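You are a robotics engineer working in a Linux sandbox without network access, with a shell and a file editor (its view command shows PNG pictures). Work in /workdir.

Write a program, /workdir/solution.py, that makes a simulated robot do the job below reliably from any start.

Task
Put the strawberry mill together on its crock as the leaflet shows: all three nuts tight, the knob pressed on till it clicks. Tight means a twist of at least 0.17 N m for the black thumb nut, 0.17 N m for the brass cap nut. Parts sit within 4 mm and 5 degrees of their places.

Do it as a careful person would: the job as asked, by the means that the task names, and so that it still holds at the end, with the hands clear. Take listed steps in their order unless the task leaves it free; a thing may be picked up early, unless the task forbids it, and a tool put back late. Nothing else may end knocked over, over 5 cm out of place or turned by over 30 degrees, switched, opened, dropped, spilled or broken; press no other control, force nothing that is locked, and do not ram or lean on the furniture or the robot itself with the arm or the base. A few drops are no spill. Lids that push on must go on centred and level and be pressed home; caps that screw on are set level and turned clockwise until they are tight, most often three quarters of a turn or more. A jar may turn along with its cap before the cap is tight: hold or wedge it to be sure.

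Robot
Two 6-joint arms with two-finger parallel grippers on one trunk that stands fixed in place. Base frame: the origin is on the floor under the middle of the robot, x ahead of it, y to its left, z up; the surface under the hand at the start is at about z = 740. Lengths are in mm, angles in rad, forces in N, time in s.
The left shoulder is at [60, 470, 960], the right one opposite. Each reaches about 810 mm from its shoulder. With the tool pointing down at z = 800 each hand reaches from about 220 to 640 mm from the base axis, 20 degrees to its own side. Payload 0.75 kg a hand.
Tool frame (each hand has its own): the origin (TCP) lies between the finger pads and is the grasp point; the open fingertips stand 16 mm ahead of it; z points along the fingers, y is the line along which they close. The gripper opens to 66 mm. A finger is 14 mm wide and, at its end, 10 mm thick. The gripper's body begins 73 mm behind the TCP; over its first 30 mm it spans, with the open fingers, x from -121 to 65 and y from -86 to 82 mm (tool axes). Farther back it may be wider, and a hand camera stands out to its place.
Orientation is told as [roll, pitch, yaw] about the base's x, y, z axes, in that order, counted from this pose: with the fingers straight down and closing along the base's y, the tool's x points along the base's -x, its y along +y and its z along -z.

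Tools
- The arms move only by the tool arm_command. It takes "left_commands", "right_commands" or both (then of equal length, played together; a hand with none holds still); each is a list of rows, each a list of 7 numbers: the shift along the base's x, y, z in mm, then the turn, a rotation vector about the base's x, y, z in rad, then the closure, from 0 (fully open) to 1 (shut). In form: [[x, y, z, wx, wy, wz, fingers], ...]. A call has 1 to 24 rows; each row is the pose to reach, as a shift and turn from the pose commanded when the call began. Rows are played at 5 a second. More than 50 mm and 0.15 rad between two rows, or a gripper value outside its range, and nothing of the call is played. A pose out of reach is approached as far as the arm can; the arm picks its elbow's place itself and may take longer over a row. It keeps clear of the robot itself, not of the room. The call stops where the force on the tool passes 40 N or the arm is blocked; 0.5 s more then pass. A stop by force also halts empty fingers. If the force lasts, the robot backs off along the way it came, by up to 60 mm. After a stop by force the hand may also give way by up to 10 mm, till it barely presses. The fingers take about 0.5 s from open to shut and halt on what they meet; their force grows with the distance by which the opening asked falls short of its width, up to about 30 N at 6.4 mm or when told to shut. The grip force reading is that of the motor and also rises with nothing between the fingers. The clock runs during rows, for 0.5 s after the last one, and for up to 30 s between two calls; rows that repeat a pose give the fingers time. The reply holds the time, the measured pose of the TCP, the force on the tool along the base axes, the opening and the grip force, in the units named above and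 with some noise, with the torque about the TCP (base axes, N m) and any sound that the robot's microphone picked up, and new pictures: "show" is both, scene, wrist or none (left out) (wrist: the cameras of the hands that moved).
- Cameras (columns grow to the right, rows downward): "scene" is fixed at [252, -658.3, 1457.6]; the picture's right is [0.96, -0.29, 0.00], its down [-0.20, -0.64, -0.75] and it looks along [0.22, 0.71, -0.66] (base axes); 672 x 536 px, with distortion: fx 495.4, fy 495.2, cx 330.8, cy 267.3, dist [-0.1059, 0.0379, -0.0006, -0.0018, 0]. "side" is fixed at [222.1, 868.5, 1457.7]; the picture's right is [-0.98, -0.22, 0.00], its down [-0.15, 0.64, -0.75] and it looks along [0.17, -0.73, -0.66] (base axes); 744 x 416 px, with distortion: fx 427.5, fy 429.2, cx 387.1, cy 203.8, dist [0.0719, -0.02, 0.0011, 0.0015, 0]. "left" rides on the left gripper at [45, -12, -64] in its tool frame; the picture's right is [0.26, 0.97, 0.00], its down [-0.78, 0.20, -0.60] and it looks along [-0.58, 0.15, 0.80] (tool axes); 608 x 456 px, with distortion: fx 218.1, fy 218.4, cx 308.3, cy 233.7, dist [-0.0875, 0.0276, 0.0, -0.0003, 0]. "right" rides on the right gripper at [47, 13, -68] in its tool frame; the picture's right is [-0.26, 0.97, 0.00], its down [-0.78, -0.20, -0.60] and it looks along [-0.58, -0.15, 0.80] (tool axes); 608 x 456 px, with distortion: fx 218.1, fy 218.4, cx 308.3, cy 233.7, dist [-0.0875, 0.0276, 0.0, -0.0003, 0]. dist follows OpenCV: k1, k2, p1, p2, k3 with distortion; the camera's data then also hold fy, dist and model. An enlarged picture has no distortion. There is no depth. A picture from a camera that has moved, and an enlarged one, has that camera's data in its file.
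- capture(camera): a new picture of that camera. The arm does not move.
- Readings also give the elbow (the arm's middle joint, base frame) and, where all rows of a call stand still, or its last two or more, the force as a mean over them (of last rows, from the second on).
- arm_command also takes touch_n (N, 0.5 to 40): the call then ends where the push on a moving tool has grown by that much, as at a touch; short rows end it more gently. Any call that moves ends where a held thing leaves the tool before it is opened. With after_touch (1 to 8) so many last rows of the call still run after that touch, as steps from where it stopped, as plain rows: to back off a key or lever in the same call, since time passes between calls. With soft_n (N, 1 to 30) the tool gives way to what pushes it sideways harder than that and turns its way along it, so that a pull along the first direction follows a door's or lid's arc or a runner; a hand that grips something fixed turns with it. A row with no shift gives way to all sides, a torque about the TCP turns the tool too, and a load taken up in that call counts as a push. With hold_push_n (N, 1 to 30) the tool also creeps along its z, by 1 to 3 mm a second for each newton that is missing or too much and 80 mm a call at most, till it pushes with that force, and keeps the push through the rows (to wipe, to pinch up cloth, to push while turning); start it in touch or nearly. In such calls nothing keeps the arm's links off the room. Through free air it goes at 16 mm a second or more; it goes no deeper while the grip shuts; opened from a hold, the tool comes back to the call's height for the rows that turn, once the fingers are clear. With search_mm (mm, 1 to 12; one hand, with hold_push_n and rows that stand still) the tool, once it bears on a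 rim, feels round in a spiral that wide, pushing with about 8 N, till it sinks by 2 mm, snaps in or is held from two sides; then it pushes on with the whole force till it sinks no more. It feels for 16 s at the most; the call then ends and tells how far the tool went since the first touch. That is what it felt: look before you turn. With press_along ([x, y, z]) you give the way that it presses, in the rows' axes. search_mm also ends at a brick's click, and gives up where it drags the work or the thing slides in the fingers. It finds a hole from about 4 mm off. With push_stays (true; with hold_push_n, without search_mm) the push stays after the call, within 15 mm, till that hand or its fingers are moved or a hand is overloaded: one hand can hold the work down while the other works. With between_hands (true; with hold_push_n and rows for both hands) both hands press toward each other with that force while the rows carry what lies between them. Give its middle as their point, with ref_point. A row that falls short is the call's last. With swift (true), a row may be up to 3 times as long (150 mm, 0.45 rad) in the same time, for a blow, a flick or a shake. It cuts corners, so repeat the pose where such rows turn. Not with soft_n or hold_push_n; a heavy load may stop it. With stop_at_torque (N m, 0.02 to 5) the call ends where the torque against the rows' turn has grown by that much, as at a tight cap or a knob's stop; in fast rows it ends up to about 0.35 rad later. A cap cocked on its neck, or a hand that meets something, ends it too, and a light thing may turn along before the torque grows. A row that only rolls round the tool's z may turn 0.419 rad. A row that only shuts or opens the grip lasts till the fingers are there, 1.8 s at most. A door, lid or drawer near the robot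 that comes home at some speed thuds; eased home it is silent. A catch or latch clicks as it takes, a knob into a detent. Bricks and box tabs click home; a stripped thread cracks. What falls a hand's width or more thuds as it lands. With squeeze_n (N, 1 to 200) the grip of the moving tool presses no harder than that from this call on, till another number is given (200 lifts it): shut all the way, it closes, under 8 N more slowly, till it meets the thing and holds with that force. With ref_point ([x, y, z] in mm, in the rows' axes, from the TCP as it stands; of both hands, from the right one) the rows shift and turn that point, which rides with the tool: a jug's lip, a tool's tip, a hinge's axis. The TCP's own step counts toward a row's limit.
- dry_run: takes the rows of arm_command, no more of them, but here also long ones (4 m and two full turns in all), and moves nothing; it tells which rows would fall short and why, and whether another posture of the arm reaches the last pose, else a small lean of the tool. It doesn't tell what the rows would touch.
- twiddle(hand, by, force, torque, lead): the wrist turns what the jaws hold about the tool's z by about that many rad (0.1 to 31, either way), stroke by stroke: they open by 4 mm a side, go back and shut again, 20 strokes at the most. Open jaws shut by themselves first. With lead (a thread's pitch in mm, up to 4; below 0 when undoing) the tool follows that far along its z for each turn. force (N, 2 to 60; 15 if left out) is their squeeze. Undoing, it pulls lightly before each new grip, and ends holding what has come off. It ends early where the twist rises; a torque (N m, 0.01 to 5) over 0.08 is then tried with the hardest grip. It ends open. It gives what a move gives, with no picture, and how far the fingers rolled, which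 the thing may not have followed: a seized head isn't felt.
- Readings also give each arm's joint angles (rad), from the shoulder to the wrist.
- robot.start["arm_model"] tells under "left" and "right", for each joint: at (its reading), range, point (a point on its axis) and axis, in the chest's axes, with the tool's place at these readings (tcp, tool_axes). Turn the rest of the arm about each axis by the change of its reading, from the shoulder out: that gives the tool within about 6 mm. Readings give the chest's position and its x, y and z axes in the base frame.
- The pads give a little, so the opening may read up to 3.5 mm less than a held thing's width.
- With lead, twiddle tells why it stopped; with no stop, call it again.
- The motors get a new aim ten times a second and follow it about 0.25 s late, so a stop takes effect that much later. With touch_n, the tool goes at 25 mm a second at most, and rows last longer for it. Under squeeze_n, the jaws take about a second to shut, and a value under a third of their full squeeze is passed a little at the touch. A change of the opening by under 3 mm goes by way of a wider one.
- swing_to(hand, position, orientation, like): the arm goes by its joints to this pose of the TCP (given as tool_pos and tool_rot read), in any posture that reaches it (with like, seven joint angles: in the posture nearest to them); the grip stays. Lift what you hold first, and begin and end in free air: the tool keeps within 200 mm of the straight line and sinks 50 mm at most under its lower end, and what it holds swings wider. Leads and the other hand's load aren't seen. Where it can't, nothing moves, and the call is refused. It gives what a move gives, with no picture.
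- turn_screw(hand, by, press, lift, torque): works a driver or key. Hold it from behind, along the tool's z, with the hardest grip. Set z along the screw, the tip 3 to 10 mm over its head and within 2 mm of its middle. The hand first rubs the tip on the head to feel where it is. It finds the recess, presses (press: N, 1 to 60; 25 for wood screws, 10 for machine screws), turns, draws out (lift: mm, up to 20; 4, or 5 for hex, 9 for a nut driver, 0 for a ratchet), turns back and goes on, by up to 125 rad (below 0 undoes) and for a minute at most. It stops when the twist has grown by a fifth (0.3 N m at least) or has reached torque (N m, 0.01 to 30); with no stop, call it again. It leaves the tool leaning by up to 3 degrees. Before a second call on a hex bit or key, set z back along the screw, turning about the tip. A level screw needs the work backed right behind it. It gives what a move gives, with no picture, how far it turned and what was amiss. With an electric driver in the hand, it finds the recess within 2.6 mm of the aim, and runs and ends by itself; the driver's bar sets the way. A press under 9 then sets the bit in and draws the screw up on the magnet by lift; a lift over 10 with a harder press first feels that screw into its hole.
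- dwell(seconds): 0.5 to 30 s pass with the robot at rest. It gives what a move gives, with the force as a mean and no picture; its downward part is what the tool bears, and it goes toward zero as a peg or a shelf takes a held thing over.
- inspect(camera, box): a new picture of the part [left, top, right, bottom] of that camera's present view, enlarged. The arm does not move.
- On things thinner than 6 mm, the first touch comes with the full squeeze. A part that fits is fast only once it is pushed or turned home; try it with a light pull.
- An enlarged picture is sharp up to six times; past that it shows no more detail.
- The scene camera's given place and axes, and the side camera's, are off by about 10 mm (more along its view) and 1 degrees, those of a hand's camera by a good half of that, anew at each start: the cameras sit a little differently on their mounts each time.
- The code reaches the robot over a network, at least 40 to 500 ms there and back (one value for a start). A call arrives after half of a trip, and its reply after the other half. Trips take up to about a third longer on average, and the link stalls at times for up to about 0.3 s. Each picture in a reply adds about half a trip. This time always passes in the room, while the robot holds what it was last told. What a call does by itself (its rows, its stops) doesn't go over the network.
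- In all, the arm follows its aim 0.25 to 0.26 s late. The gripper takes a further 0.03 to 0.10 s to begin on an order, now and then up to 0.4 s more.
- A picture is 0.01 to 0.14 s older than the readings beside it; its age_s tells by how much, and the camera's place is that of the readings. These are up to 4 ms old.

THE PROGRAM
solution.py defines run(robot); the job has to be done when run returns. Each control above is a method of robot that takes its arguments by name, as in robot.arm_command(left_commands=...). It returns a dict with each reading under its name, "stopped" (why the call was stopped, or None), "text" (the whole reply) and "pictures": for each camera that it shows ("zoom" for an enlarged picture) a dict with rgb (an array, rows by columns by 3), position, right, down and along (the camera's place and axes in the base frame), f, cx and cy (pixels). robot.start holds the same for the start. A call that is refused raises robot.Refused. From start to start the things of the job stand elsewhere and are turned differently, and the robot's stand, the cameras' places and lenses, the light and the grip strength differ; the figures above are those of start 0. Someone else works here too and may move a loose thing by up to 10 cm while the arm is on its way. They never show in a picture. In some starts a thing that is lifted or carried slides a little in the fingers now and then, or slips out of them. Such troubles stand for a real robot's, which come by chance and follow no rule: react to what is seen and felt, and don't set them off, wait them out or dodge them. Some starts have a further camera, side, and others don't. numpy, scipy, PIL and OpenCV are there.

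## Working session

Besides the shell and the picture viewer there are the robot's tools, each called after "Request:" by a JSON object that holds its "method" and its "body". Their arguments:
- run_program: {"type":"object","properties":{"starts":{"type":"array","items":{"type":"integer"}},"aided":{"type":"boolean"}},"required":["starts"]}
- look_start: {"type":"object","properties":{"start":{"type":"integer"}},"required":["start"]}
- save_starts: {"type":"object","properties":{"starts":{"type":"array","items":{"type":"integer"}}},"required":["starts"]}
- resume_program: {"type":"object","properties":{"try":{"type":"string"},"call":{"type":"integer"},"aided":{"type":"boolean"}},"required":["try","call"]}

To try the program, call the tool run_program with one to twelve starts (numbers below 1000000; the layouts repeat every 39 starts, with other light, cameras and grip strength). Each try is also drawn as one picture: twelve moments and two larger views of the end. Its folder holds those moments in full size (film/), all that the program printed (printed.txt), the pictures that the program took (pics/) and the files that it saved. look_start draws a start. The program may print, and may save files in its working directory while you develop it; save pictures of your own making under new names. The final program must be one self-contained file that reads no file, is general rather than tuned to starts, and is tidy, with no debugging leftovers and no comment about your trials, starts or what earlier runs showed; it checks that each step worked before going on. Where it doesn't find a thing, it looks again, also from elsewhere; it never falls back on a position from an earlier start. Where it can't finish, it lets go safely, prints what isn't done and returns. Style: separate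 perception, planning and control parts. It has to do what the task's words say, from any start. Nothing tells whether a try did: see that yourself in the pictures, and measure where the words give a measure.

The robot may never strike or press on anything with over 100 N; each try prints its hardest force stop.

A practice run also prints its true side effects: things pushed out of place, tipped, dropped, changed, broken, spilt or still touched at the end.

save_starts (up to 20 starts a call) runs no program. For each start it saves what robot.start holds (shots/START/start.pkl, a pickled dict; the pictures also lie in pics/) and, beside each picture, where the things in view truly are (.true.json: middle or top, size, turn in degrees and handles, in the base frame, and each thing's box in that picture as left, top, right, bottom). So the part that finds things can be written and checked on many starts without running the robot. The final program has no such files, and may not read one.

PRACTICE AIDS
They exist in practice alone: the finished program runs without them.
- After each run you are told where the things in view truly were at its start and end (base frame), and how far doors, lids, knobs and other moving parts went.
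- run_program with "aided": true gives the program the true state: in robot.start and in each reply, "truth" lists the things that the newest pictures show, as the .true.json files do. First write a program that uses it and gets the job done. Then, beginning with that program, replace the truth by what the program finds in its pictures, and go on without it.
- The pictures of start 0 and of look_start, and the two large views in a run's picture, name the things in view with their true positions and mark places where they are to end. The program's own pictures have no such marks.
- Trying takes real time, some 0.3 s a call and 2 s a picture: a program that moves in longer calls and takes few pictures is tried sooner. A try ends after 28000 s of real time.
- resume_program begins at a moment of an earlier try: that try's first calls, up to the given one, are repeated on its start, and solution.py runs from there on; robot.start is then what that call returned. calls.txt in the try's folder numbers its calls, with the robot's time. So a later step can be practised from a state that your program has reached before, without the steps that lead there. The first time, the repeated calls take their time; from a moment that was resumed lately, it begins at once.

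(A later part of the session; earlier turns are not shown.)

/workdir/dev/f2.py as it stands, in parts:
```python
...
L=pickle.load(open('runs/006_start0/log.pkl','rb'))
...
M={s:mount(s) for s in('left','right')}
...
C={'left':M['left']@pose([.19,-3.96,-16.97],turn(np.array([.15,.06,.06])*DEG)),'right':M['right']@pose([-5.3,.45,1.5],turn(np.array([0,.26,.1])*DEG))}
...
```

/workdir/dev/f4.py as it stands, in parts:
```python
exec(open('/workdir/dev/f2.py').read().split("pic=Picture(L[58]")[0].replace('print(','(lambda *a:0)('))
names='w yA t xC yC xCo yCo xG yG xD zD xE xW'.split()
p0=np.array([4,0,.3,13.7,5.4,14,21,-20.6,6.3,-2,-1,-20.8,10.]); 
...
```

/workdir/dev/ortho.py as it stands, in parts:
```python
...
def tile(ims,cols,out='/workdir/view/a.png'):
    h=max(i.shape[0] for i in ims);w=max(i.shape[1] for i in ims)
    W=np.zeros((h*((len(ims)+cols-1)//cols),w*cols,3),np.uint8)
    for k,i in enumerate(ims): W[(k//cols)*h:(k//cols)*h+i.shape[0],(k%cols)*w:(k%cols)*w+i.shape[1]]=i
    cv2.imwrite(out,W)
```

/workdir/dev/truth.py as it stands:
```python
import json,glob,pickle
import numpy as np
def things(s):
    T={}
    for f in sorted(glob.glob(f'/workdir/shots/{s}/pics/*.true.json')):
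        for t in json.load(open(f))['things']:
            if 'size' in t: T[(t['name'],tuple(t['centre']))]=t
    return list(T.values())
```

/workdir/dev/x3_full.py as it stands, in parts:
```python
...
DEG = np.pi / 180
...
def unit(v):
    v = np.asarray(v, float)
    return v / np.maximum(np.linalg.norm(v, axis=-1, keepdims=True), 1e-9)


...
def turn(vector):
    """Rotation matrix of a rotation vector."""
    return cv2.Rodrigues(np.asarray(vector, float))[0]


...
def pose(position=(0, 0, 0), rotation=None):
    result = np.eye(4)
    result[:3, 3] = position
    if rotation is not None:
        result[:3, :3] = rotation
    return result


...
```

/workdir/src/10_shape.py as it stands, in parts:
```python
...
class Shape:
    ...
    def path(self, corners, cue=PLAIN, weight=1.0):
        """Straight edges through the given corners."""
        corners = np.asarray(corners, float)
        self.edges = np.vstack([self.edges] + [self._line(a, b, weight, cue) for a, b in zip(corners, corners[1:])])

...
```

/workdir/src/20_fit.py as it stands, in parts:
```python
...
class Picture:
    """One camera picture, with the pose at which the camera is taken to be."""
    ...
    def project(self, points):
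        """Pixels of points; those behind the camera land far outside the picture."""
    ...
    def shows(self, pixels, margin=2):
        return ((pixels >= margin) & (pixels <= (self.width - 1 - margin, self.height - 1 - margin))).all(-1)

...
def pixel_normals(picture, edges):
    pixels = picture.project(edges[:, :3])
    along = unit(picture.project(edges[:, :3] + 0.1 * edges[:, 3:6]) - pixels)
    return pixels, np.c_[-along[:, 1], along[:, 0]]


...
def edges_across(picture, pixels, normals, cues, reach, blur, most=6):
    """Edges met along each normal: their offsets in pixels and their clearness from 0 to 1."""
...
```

```bash
cd /workdir; cat dev/f2.py; python - <<'E'
exec(open('/workdir/dev/geo.py').read())
B=pickle.load(open('runs/006_start0/log.pkl','rb'))
for i in list(range(30,38))+list(range(58,66)): print(i,B[i]['kind'],B[i]['st'][B[i]['cam']+'_finger_gap'],B[i]['pic']['f'],B[i]['pic']['cx'],B[i]['pic']['cy'])
tile([(255*(e['pic']['rgb'][:,:,::-1]/255.)**.5).astype(np.uint8) for e in(B[31],B[33],B[35],B[59],B[61],B[63])],3)
E
```

```text
exec(open('/workdir/dev/geo.py').read())
L=pickle.load(open('runs/006_start0/log.pkl','rb'))
def mount(side):
    Ms=[]
    for e in L:
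        if e['cam']==side:
            s=e['st']; Rr=Rotation.from_euler('xyz',s[side+'_tool_rot']).as_matrix()@FINGERS_DOWN
            if e['kind']!='zoom': Ms.append(inverse(pose(s[side+'_tool_pos'],Rr))@Picture(e['pic']).told)
    return pose(np.mean([m[:3,3] for m in Ms],0),Rotation.from_matrix([m[:3,:3] for m in Ms]).mean().as_matrix())
M={s:mount(s) for s in('left','right')}
print(M['left'].round(3),M['right'].round(3))
C={'left':M['left']@pose([.19,-3.96,-16.97],turn(np.array([.15,.06,.06])*DEG)),'right':M['right']@pose([-5.3,.45,1.5],turn(np.array([0,.26,.1])*DEG))}
pic=Picture(L[58]['pic'],C['left'])
obs={'A':[(65.7,-1,243.5,189.5),(65.7,1,376,221),(32.9,-1,278.5,197.5),(32.9,1,346,214)],
'B':[(65.7,-1,243,206),(65.7,1,368,235),(32.9,1,339.5,229)],
'C':[(65.7,-1,170,242),(65.7,1,451.5,296),(32.9,-1,240,256.5),(32.9,1,402.5,288.5)],
'D':[(65.7,-1,228,221),(65.7,1,382.5,253.5)],
'E':[(65.7,-1,152.5,378.5),(65.7,1,411,402.5),(32.9,-1,214,386),(32.9,1,366.5,400.5)],
'F':[(65.7,-1,92.5,322.5),(65.7,1,506.5,372),(32.9,-1,197.5,337.5),(32.9,1,445,366)],
'G':[(65.7,-1,145,395),(65.7,1,415,417.5)],
'Fo':[(65.7,1,574,381),(32.9,1,515,372),(32.9,-1,92,320)],
'Co':[(65.7,-1,100,222),(32.9,-1,170,237),(65.7,1,500,303),(32.9,1,450,293)],
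'Ko':[(65.7,1,584,360),(32.9,1,524,352),(32.9,-1,77,298)],
'K':[(65.7,-1,125,245),(65.7,1,495,310),(32.9,-1,218,262),(32.9,1,435,300)]}
for k,o in obs.items():
    f=lambda x:np.concatenate([pic.project([x[0],s*(g/2+x[1]),x[2]])-(u,v) for g,s,u,v in o])
    r=least_squares(f,[0,0,0.]); print(k,r.x.round(1),np.abs(r.fun).max().round(1))
30 right 66.4 218.1 308.3 233.7
31 zoom 66.4 580.0 298.9 286.5
32 right 33.0 218.1 308.3 233.7
33 zoom 33.0 580.0 298.9 286.5
34 right 9.9 218.1 308.3 233.7
35 zoom 9.9 580.0 298.9 286.5
36 right 0.2 218.1 308.3 233.7
37 zoom 0.2 580.0 298.9 286.5
58 left 65.7 218.1 308.3 233.7
59 zoom 65.7 580.0 298.9 286.5
60 left 32.9 218.1 308.3 233.7
61 zoom 32.9 580.0 298.9 286.5
62 left 9.6 218.1 308.3 233.7
63 zoom 9.6 580.0 298.9 286.5
64 left 0.1 218.1 308.3 233.7
65 zoom 0.1 580.0 298.9 286.5
```

View /workdir/view/a.png

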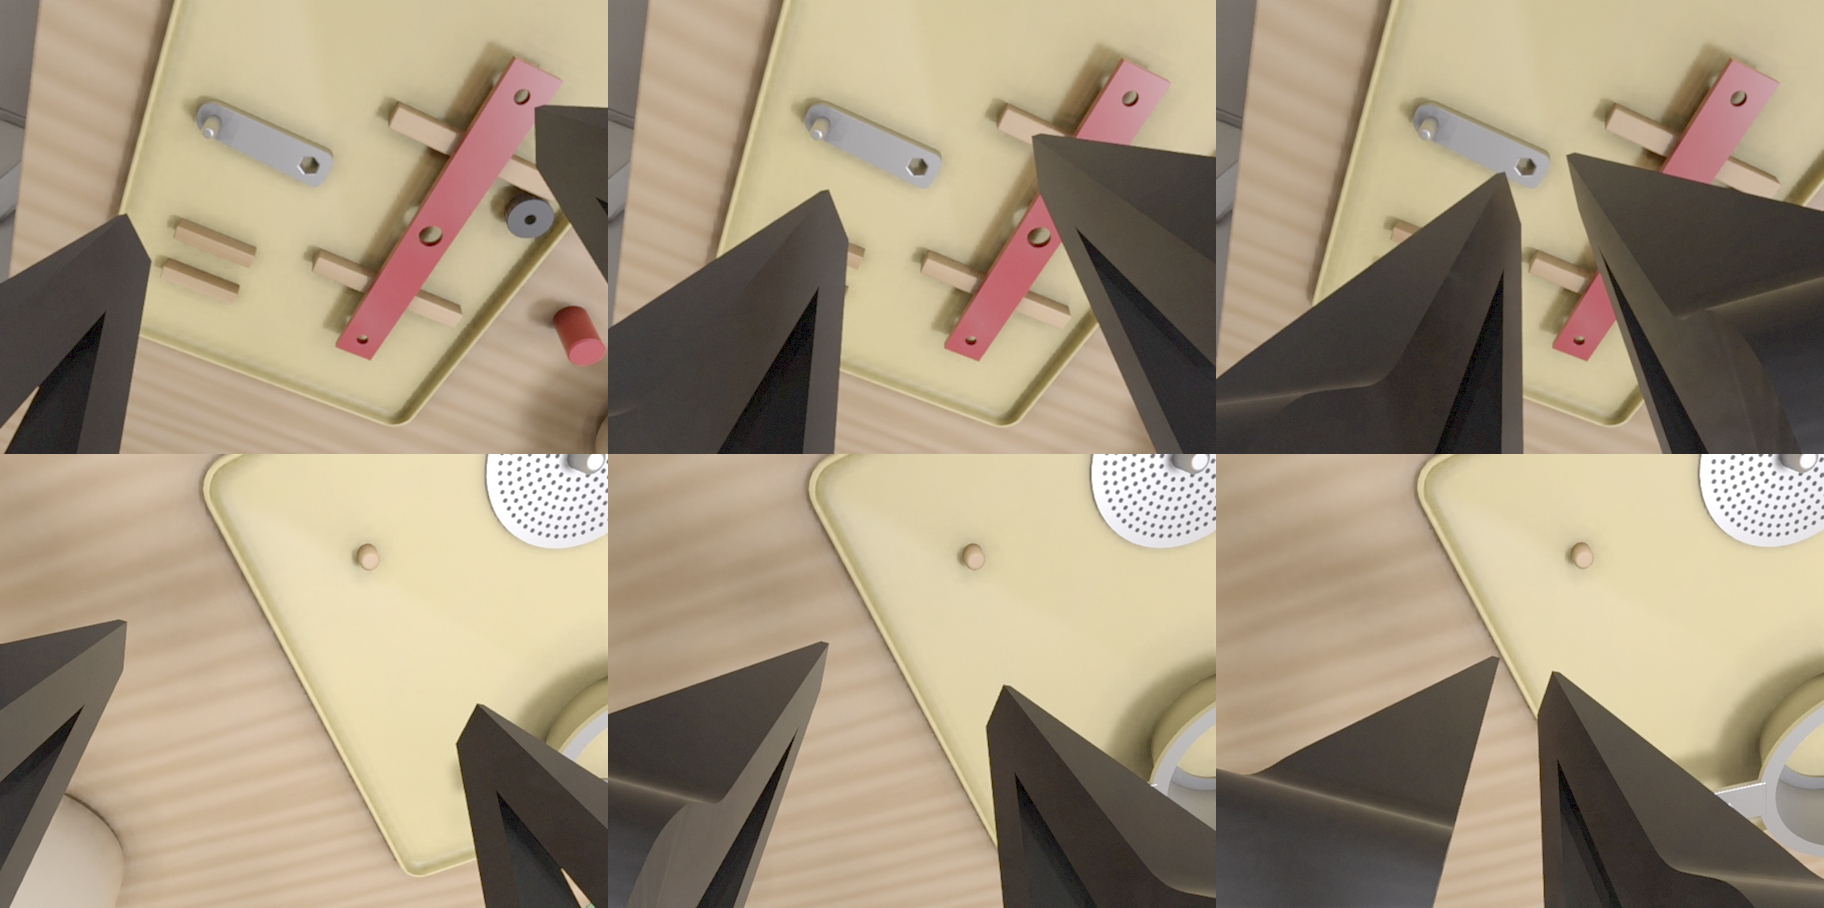

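```bash
cd /workdir; cat > dev/f5.py <<'E'
exec(open('/workdir/dev/f2.py').read().split("pic=Picture(L[58]")[0].replace('print(','(lambda *a:0)('))
obs=[(31,'A',-1,127,215),(31,'B',-1,150,261),(31,'G',-1,120,455),(31,'A',1,535,108),(31,'B',1,536,167),(31,'G',1,607,283),
(33,'A',-1,220,190),(33,'B',-1,239,241),(33,'G',-1,226,455),(33,'A',1,425,137),(33,'G',1,567,455),
(35,'A',-1,289,172),(35,'B',-1,304,224),(35,'G',-1,306,455),(35,'A',1,351,156),(35,'G',1,455,455),
(59,'A',-1,126,169),(59,'B',-1,124,217),(59,'G',-1,9,455),(59,'A',1,477,250),(59,'B',1,456,290),(59,'G',1,483,455),
(61,'A',-1,221,191),(61,'G',-1,101,455),(61,'A',1,396,231),(61,'B',1,379,273),(61,'G',1,395,455),
(63,'A',-1,283,205),(63,'G',-1,216,455),(63,'A',1,340,218),(63,'B',1,322,260),(63,'G',1,329,455)]
GAP={31:66,33:33,35:9.9,59:66,61:33,63:9.9}
P={i:Picture(L[i]['pic']) for i in GAP}
def cam(x,side): o=8+6*(side=='right'); return pose(C[side][:3,3]+x[o:o+3],turn(x[o+3:o+6]*DEG)@C[side][:3,:3])
def res(x):
    w,yA,zB,xG,yG,yB=x[:6]; r=[x[11:14]/.1,x[17:]/.2,[(zB-16)/.1,(yA-yB)/.1,x[6],x[7]]]
    for i,k,s,u,v in obs:
        p=P[i]; p.frame=cam(x,L[i]['cam']); f=lambda q:p.project([q[0],s*(q[1]+GAP[i]/2),q[2]])
        A=f([3.4+w,yA,16]);B=f([3.4-w,yB,zB]);G=f([xG,yG,-45])
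        if k=='G': d=unit(G-B); r.append([d[0]*(v-B[1])-d[1]*(u-B[0])])
        else: r.append((A if k=='A' else B)-(u,v))
    return np.concatenate(r)
x=np.zeros(20);x[:6]=5,0,16,-14,6,0
o=least_squares(res,x,loss='soft_l1');x=o.x;print(x.round(2));print(o.fun.round(1))
for s in C: print(s,(cam(x,s)[:3,3]).round(2),M[s][:3,3].round(2),C[s][:3,3].round(2))
# edge based
names='w yA t xC yC xCo yCo xG yG'.split()
p0=np.array([x[0],x[1],1.2,19,5.4,19,24,x[3],x[4]]); cx=x[8:].copy()
def lines(p):
    w,yA,t,xC,yC,xCo,yCo,xG,yG=p
    A=np.array([3.4+w,yA,16]);B=np.array([3.4-w,yA,16]);Cc=np.array([xC,yC,-35]);Co=np.array([xCo,yCo,-35]);G=np.array([xG,yG,-45])
    return [(A,B,.1,.9),(A+[0,t,0],Co,.03,.6),(B,G,.03,.8),(A,Cc,.03,.8)]
def pts(p,g):
    P=[];T=[]
    for s in(1,-1):
        for k,(a,b,t0,t1) in enumerate(lines(p)):
            t=np.linspace(t0,t1,10 if k==0 else 30)[:,None]; q=(a+t*(b-a)+[0,g/2,0])*[1,s,1]; P.append(q);T.append(np.tile(unit((b-a)*[1,s,1]),(len(q),1)))
    return np.vstack(P),np.vstack(T)
x=np.r_[p0,cx]; cam2=lambda x,s:cam(x[1:],s)
for reach in(8,6,4,3,2,1.5,1.5):
    data=[]
    for i,pic in P.items():
        pic.frame=cam2(x,L[i]['cam']); Q,T=pts(x[:9],GAP[i]); px,n=pixel_normals(pic,np.c_[Q,T])
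        off,cl=edges_across(pic,px,n,np.zeros(len(Q)),reach*2,.9); near=cl*np.exp(-.5*(off/reach)**2); k=near.argmax(1); j=np.arange(len(k))
        ok=(near[j,k]>.25)&pic.shows(px,4); data.append((ok,px+n*off[j,k][:,None],n))
    def res(x):
        r=[(x[:9]-p0)/np.array([.2,1,1,3,3,.3,5,3,3]),x[12:15]/.1,x[18:21]/.2]
        for (i,pic),(ok,tg,n) in zip(P.items(),data):
            pic.frame=cam2(x,L[i]['cam']); Q,_=pts(x[:9],GAP[i]); r.append(np.sum((pic.project(Q[ok])-tg[ok])*n[ok],1))
        return np.concatenate(r)
    o=least_squares(res,x,loss='cauchy',f_scale=.5); x=o.x
print(dict(zip(names,x[:9].round(2))),x[9:].round(2),np.median(abs(o.fun)))
for s in C: print(s,(cam2(x,s)[:3,3]).round(2))
ims=[]
for i,pic in P.items():
    pic.frame=cam2(x,L[i]['cam']); im=(255*(pic.rgb[:,:,::-1]/255.)**0.5).astype(np.uint8)
    for u,v in pic.project(pts(x[:9],GAP[i])[0]): cv2.circle(im,(int(round(u)),int(round(v))),1,(0,255,0),-1)
    ims.append(im[80:])
tile(ims,3)
E
python dev/f5.py
```

```text
[ 4.92e+00  1.90e-01  1.60e+01 -2.70e+01  7.60e+00  1.60e-01 -0.00e+00
 -0.00e+00  2.30e-01 -8.00e-01 -2.58e+00  2.00e-02 -3.00e-02  0.00e+00
 -3.40e-01 -5.80e-01 -1.63e+00 -3.40e-01  1.40e-01  4.30e-01]
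[  0.2  -0.3   0.   -1.7   0.7   2.1  -0.    0.3  -0.   -0.   -1.2  -1.2
   0.2   0.1   1.1  -0.    0.8   0.6   0.7   0.8  -0.5  -0.2   0.2  -1.4
   0.3  -0.2   0.1 -10.2  -0.9   0.2   0.2  -0.1   0.1   0.3  -0.    0.1
   1.7   0.1  -0.7  -0.2  -1.   -0.3   0.2  -0.4  -0.2   0.6  -0.2  -0.2
  28.3   0.    0.5  -0.6  -0.2   0.6   0.4   0.3  -4.8  -2.7  -0.2   0.4
   0.5   0.8]
left [ 58.29 -15.54 -77.88] [ 45.16 -11.52 -64.04] [ 58.06 -14.74 -75.3 ]
right [ 46.76   6.22 -69.11] [ 46.95  12.24 -68.42] [ 47.1    6.8  -67.48]
{'w': np.float64(4.94), 'yA': np.float64(0.07), 't': np.float64(1.61), 'xC': np.float64(18.33), 'yC': np.float64(5.3), 'xCo': np.float64(18.72), 'yCo': np.float64(23.88), 'xG': np.float64(-22.39), 'yG': np.float64(5.74)} [-0.11  0.13 -2.25  0.35 -0.02  0.16 -0.52 -0.3  -1.71 -0.26  0.19  0.56] 0.17704990722680444
left [ 57.95 -14.61 -77.55]
right [ 46.58   6.5  -69.19]
```

```bash
cd /workdir; python - <<'E'
exec(open('/workdir/dev/geo.py').read())
tile([cv2.resize(cv2.imread(f'shots/{s}/pics/000_right.png'),None,fx=.47,fy=.47,interpolation=cv2.INTER_AREA) for s in range(28)],7)
import pickle
for s in range(0,28,3):
    d=pickle.load(open(f'shots/{s}/start.pkl','rb')); print(s,d['left_tool_pos'],d['right_tool_pos'],d['left_tool_rot'],d['right_tool_rot'],list(d['pictures']))
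E
```

```text
0 [406.0, 216.3, 991.0] [266.1, -112.0, 1074.1] [0.012, 0.015, -0.002] [-0.017, 0.012, 0.004] ['scene', 'right', 'left', 'side']
3 [349.3, 51.4, 1010.3] [387.2, -347.2, 1111.1] [0.018, 0.012, -0.005] [-0.005, 0.016, 0.003] ['scene', 'right', 'left', 'side']
6 [284.8, 48.4, 1037.5] [305.6, -285.9, 1120.8] [0.021, 0.012, -0.004] [-0.011, 0.014, 0.003] ['scene', 'right', 'left', 'side']
9 [331.8, 121.2, 990.2] [307.0, -176.3, 1114.5] [0.017, 0.014, -0.005] [-0.016, 0.01, 0.003] ['scene', 'right', 'left', 'side']
12 [336.3, 107.2, 990.6] [352.9, -222.9, 1036.9] [0.016, 0.01, -0.004] [-0.014, 0.016, 0.003] ['scene', 'right', 'left', 'side']
15 [338.5, 98.6, 990.1] [303.0, -183.3, 1099.4] [0.019, 0.016, -0.005] [-0.015, 0.014, 0.004] ['scene', 'right', 'left', 'side']
18 [299.2, 190.3, 1116.8] [278.7, -73.8, 1054.8] [0.016, 0.014, 0.0] [-0.019, 0.009, 0.005] ['scene', 'right', 'left', 'side']
21 [282.3, 63.0, 1051.2] [431.4, -284.6, 1012.6] [0.021, 0.01, -0.004] [-0.009, 0.017, 0.003] ['scene', 'right', 'left', 'side']
24 [341.3, 89.4, 989.8] [286.0, -208.6, 1113.3] [0.02, 0.014, -0.003] [-0.014, 0.012, 0.005] ['scene', 'right', 'left', 'side']
27 [285.8, 45.2, 1053.7] [300.3, -186.7, 1107.0] [0.021, 0.01, -0.004] [-0.014, 0.011, 0.004] ['scene', 'right', 'left', 'side']
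```

View /workdir/view/a.png

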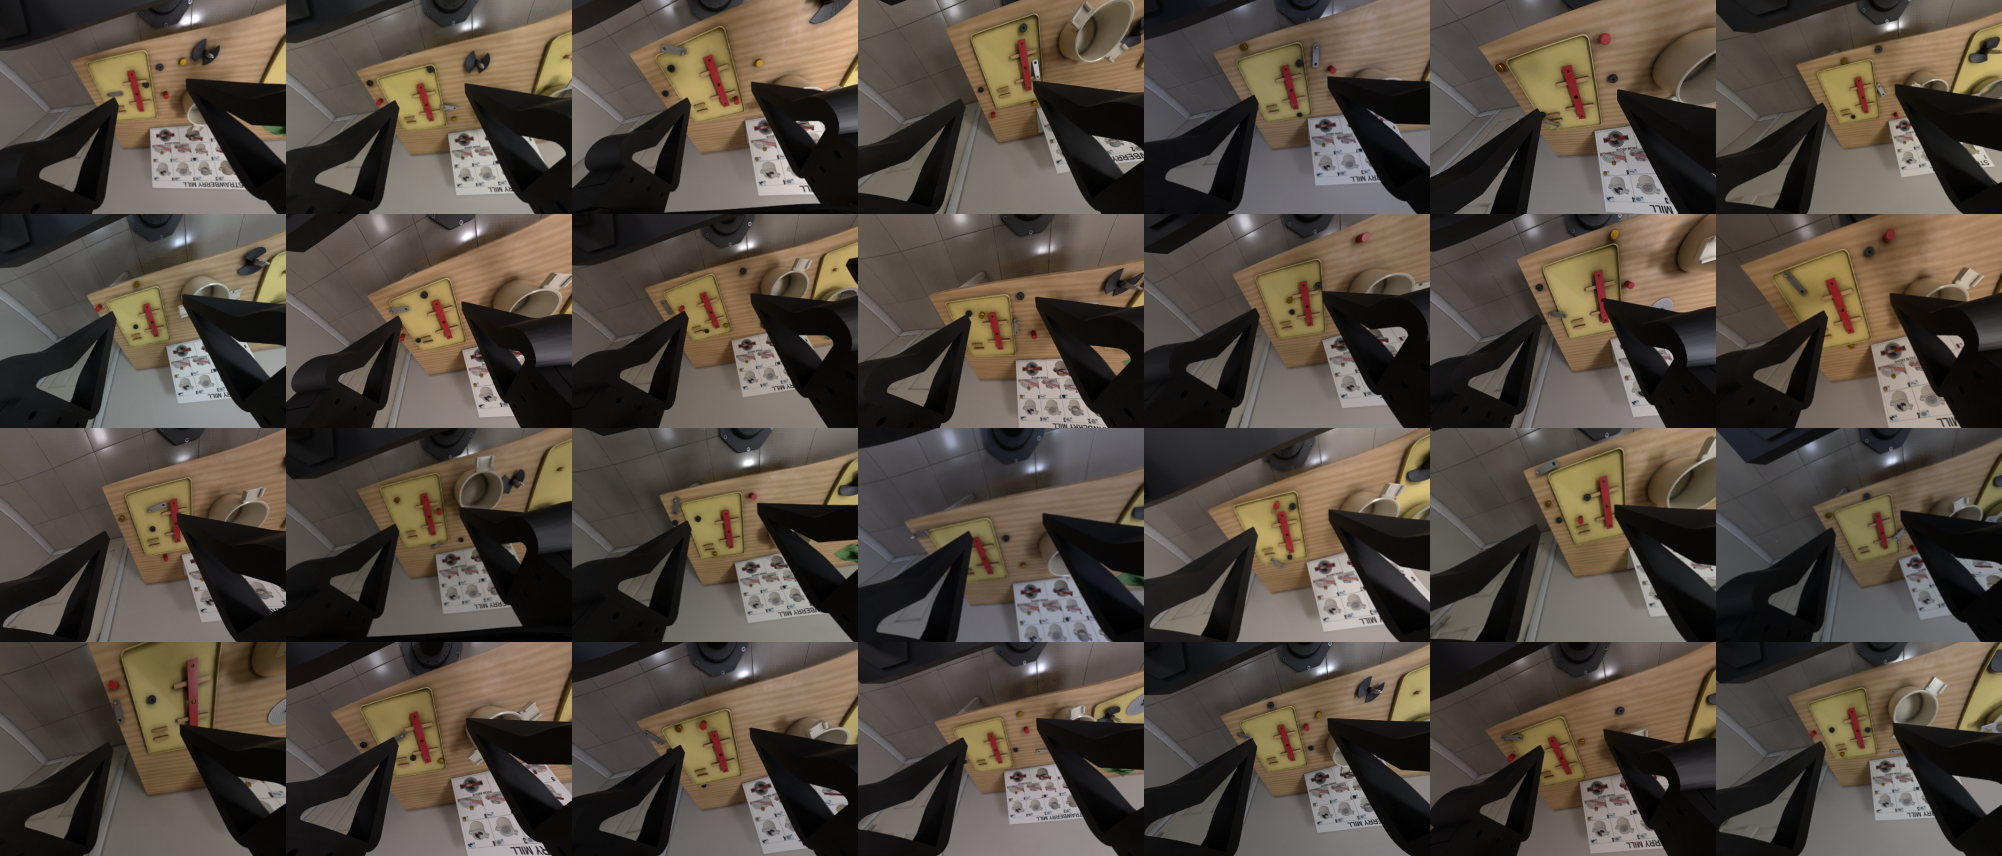

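```bash
cd /workdir; python dev/c2.py | tail -22; cat dev/x2.py; cat shots/0/pics/000_right.json; python - <<'E'
import pickle
d=pickle.load(open('/workdir/shots/0/start.pkl','rb')); print(d.keys()); print({k:v for k,v in d['pictures']['right'].items() if k!='rgb'})
import sys; sys.path.insert(0,'/workdir/dev')
from truth import *
seen=set()
for s in range(28):
    for t in things(s):
        if t['name'] not in seen: seen.add(t['name']); print(s,t)
E
```

```text
[-0.   0.4 -0.3] [-0.    0.04 -0.02] [ 44.97 -11.17 -63.71] [-31.11 -23.97  72.49]
[ 0.1 -0.  -0. ] [ 0.03 -0.02 -0.07] [ 45.63 -11.58 -63.88] [-31.09 -23.93  72.52]
[ 0.1  0.3 -0.3] [0.01 0.02 0.07] [ 44.85 -11.38 -64.24] [-31.15 -23.92  72.46]
[-0.3  0.3 -0.2] [0.04 0.06 0.06] [ 44.26 -12.16 -63.92] [-31.18 -24.02  72.32]
left ['off', 'cam', 'obj'] rms [0.47 0.38 0.43 0.15 0.17 0.11]
  off [ 0.3   0.44 -0.7  -0.83  2.13 -0.65] cam [  0.19  -2.7  -18.19   0.19   0.08   0.05] sag [0. 0. 0. 0. 0. 0.] base [0. 0. 0. 0. 0. 0.]
left ['off', 'cam', 'obj', 'sag'] rms [0.66 0.37 0.33 0.14 0.24 0.13]
  off [ 0.33  1.95 -1.22 -0.82  2.29 -0.66] cam [  0.33  -2.36 -18.69   0.23   0.09   0.04] sag [ 0.   -0.77 -0.5  -3.01  0.83 -0.  ] base [0. 0. 0. 0. 0. 0.]
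left ['off', 'cam', 'obj', 'sag', 'base'] rms [0.18 0.14 0.22 0.13 0.13 0.08]
  off [ 0.23 -0.12  0.09 -0.86  1.84 -0.66] cam [  0.19  -3.96 -16.97   0.15   0.06   0.06] sag [ 0.   -0.06 -0.14  0.31  1.44 -0.  ] base [ 6.14 -0.89  2.69 -0.03  0.27 -0.01]
[-0.2  0.2 -0.2] [ 0.04  0.02 -0.05] [ 46.9   12.24 -68.15] [-25.65 -33.31 100.9 ]
[ 0.3 -0.2 -0.1] [-0.09  0.06 -0.08] [ 48.4   12.2  -68.63] [-25.79 -33.42 100.91]
[-0.1 -0.   0.3] [ 0.1  -0.04 -0.09] [ 46.41  12.02 -68.11] [-25.58 -33.35 100.88]
[ 0.3 -0.1  0.1] [ 0.03 -0.02 -0.08] [ 46.26  13.34 -68.27] [-25.67 -33.38 101.02]
right ['off', 'cam', 'obj'] rms [0.95 1.23 1.35 0.08 0.56 0.2 ]
  off [ 1.27  0.11 -0.29 -4.53  1.4  -1.84] cam [-5.33  0.45  1.56 -0.    0.26  0.1 ] sag [0. 0. 0. 0. 0. 0.] base [0. 0. 0. 0. 0. 0.]
right ['off', 'cam', 'obj', 'sag'] rms [0.48 0.68 1.64 0.08 0.52 0.16]
  off [ 1.23  0.73 -0.1  -4.56  1.48 -2.14] cam [-5.41 -0.18  2.1   0.06  0.3   0.14] sag [ 0.   -0.4  -0.9   0.27  8.61 -0.01] base [0. 0. 0. 0. 0. 0.]
right ['off', 'cam', 'obj', 'sag', 'base'] rms [0.51 0.59 1.53 0.08 0.52 0.12]
  off [ 1.57  1.47 -0.38 -4.49  1.62 -1.91] cam [-5.92  2.96 -0.3   0.2   0.35  0.22] sag [-0.   -0.27 -0.29  0.77  3.64 -0.  ] base [ 2.34  1.34 -1.36 -0.38 -1.05  0.06]
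def run(robot):
    st=dict(robot.start); T=st['truth']
    L=Arm(robot,'left',st); A=Arm(robot,'right',st)
    def c(n,i=0): return np.array([t for t in T if t['name']==n][i]['centre'])
    rng=np.random.default_rng(1)
    L.go([330,400,1000],toolR(0),it=1)
    for A,name in((A,'red bridge bar'),(L,'mill hopper')):
        P=c(name); k=0
        while k<(30 if A is not L else 20):
            az=A.az(P); lean=rng.uniform(-0.15,0.6); dy=rng.uniform(-2.4,2.4)*(k%2)
            R=rv(rng.normal(size=3)*0.15)@toolR(az,lean)@Rz(dy)
            p=P-R@np.array([rng.uniform(25,60),rng.uniform(-40,40),rng.uniform(130,220)])
            w=p-200*R[:,2]
            if np.linalg.norm(w-SH[A.n])>590 or p[2]<P[2]+115 or np.hypot(*(w-SH[A.n])[:2])<230 or abs(p[1])<110: continue
            # go by way of the unrolled pose
            if abs(dy)>0.1 or k%2==0:
                mid=A.R@Rz(-A.roll/1.0) if hasattr(A,'roll') else A.R
                A.go(A.pos,mid,it=1)
            A.go(p,R,it=1); A.roll=dy
            A.shot('cal'); k+=1
        A.go(A.pos,A.R@Rz(-A.roll),it=1)
        A.go([330,np.sign(P[1])*300,980],toolR(A.az([330,np.sign(P[1])*300,0])),it=1)
        for g in(0,0.5,0.85,1):
            A.setgrip(g); A.shot('fing'); r=robot.inspect(camera=A.n,box=[200,130,420,295]); A.rec('fing',r)
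        A.setgrip(0)
    def view(A,P,dist,rad,dy=0,lean=0,off=22,tag=''):
        R=toolR(A.az(P)+dy,lean); p=P-R@np.array([off,0,dist])
        A.go(p,R)
        pic=A.shot(tag); A.zoom(tag,pic,P,rad)
    A=Arm(robot,'right',st)
    view(A,c('mill crank'),70,48,off=45,tag='crank')
    view(A,c('mill crank'),60,48,dy=-1.5,off=10,tag='crank')
    view(A,c('black thumb nut'),70,30,lean=0.8,off=0,tag='nut')
    A.go([330,-300,980],toolR(0.5),it=1)
    ear=c('stoneware crock')+np.array([-86*np.cos(np.radians(15)),86*np.sin(np.radians(15)),50])
    view(L,ear,70,40,lean=0.2,off=20,tag='ear')
    view(L,ear,80,40,lean=0.9,off=0,dy=0.5,tag='ear')
    view(L,c('mill paddle')+[0,0,20],70,30,lean=0.7,off=0,tag='shaft')
    view(L,c('mill paddle')+[0,0,20],45,30,lean=0.,off=20,tag='shaft')
    save()
{"position": [220.4, -98.5, 1143.1], "right": [0.2523, 0.9675, -0.0209], "down": [0.7852, -0.192, 0.5887], "along": [0.5656, -0.1649, -0.8081], "f": 218.1, "cx": 308.3, "cy": 233.7, "fy": 218.4, "dist": [-0.0875, 0.0276, 0.0, -0.0003, 0], "model": "radial", "age_s": 0.045}dict_keys(['stopped', 'text', 'time', 'left_tool_pos', 'left_tool_rot', 'left_contact_force', 'left_ft_torque', 'left_finger_gap', 'left_finger_force', 'left_joint angles', 'left_elbow', 'right_tool_pos', 'right_tool_rot', 'right_contact_force', 'right_ft_torque', 'right_finger_gap', 'right_finger_force', 'right_joint angles', 'right_elbow', 'chest position', 'chest axes', 'pictures', 'arm_model'])
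{'position': array([ 220.4,  -98.5, 1143.1]), 'right': array([ 0.2523,  0.9675, -0.0209]), 'down': array([ 0.7852, -0.192 ,  0.5887]), 'along': array([ 0.5656, -0.1649, -0.8081]), 'f': 218.1, 'cx': 308.3, 'cy': 233.7, 'fy': 218.4, 'dist': array([-0.0875,  0.0276,  0.    , -0.0003,  0.    ]), 'model': 'radial', 'age_s': 0.045}
0 {'name': 'stoneware crock', 'centre': [507.0, 45.0, 795.0], 'size': [204.0, 138.0, 111.0], 'yaw': 165.0, 'tilt': 0, 'foot_top_z': [740.0, 851.0], 'box': [304, 141, 384, 206]}
0 {'name': 'mill hopper', 'centre': [552.0, 467.0, 775.0], 'size': [200.0, 136.0, 63.0], 'yaw': -95.0, 'tilt': 0, 'foot_top_z': [744.0, 807.0], 'box': [215, 267, 294, 363]}
0 {'name': 'sieve disc', 'centre': [369.0, 451.0, 754.0], 'size': [88.0, 88.0, 21.0], 'yaw': 96.0, 'tilt': 0, 'foot_top_z': [744.0, 765.0], 'box': [331, 313, 380, 358]}
0 {'name': 'mill paddle', 'centre': [322.0, 53.0, 773.0], 'size': [84.0, 84.0, 67.0], 'yaw': -3.0, 'tilt': 0, 'foot_top_z': [740.0, 807.0], 'box': [398, 181, 431, 209]}
0 {'name': 'red bridge bar', 'centre': [434.0, -213.0, 759.0], 'size': [200.0, 26.0, 6.0], 'yaw': -1.0, 'tilt': 0, 'foot_top_z': [756.0, 762.0], 'box': [365, 129, 427, 142]}
0 {'name': 'mill crank', 'centre': [425.0, -318.0, 757.0], 'size': [75.0, 24.0, 26.0], 'yaw': -93.0, 'tilt': 0, 'foot_top_z': [744.0, 770.0], 'box': [396, 110, 407, 129]}
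0 {'name': 'black thumb nut', 'centre': [344.0, -103.0, 747.0], 'size': [25.0, 25.0, 14.0], 'yaw': -62.0, 'tilt': 0, 'foot_top_z': [740.0, 754.0], 'box': [411, 159, 421, 167]}
0 {'name': 'brass cap nut', 'centre': [337.0, -21.0, 748.0], 'size': [23.0, 23.0, 17.0], 'yaw': 6.0, 'tilt': 0, 'foot_top_z': [740.0, 757.0], 'box': [410, 176, 418, 186]}
0 {'name': 'red crank knob', 'centre': [462.0, -93.0, 757.0], 'size': [22.0, 22.0, 34.0], 'yaw': -96.0, 'tilt': 0, 'foot_top_z': [740.0, 774.0], 'box': [370, 151, 378, 161]}
0 {'name': 'yellow hopper tray', 'centre': [459.0, 405.0, 749.0], 'size': [240.0, 320.0, 18.0], 'yaw': -84.0, 'tilt': 0, 'foot_top_z': [740.0, 758.0], 'box': [215, 252, 403, 374]}
0 {'name': 'yellow crank tray', 'centre': [433.0, -263.0, 748.0], 'size': [240.0, 320.0, 16.0], 'yaw': -91.0, 'tilt': 0, 'foot_top_z': [740.0, 756.0], 'box': [336, 107, 452, 159]}
5 {'name': 'mill leaflet', 'centre': [749.0, 82.0, 873.0], 'size': [420.0, 193.0, 265.0], 'yaw': -88.0, 'tilt': 0, 'foot_top_z': [740.0, 1005.0], 'box': [417, 87, 539, 227]}
```

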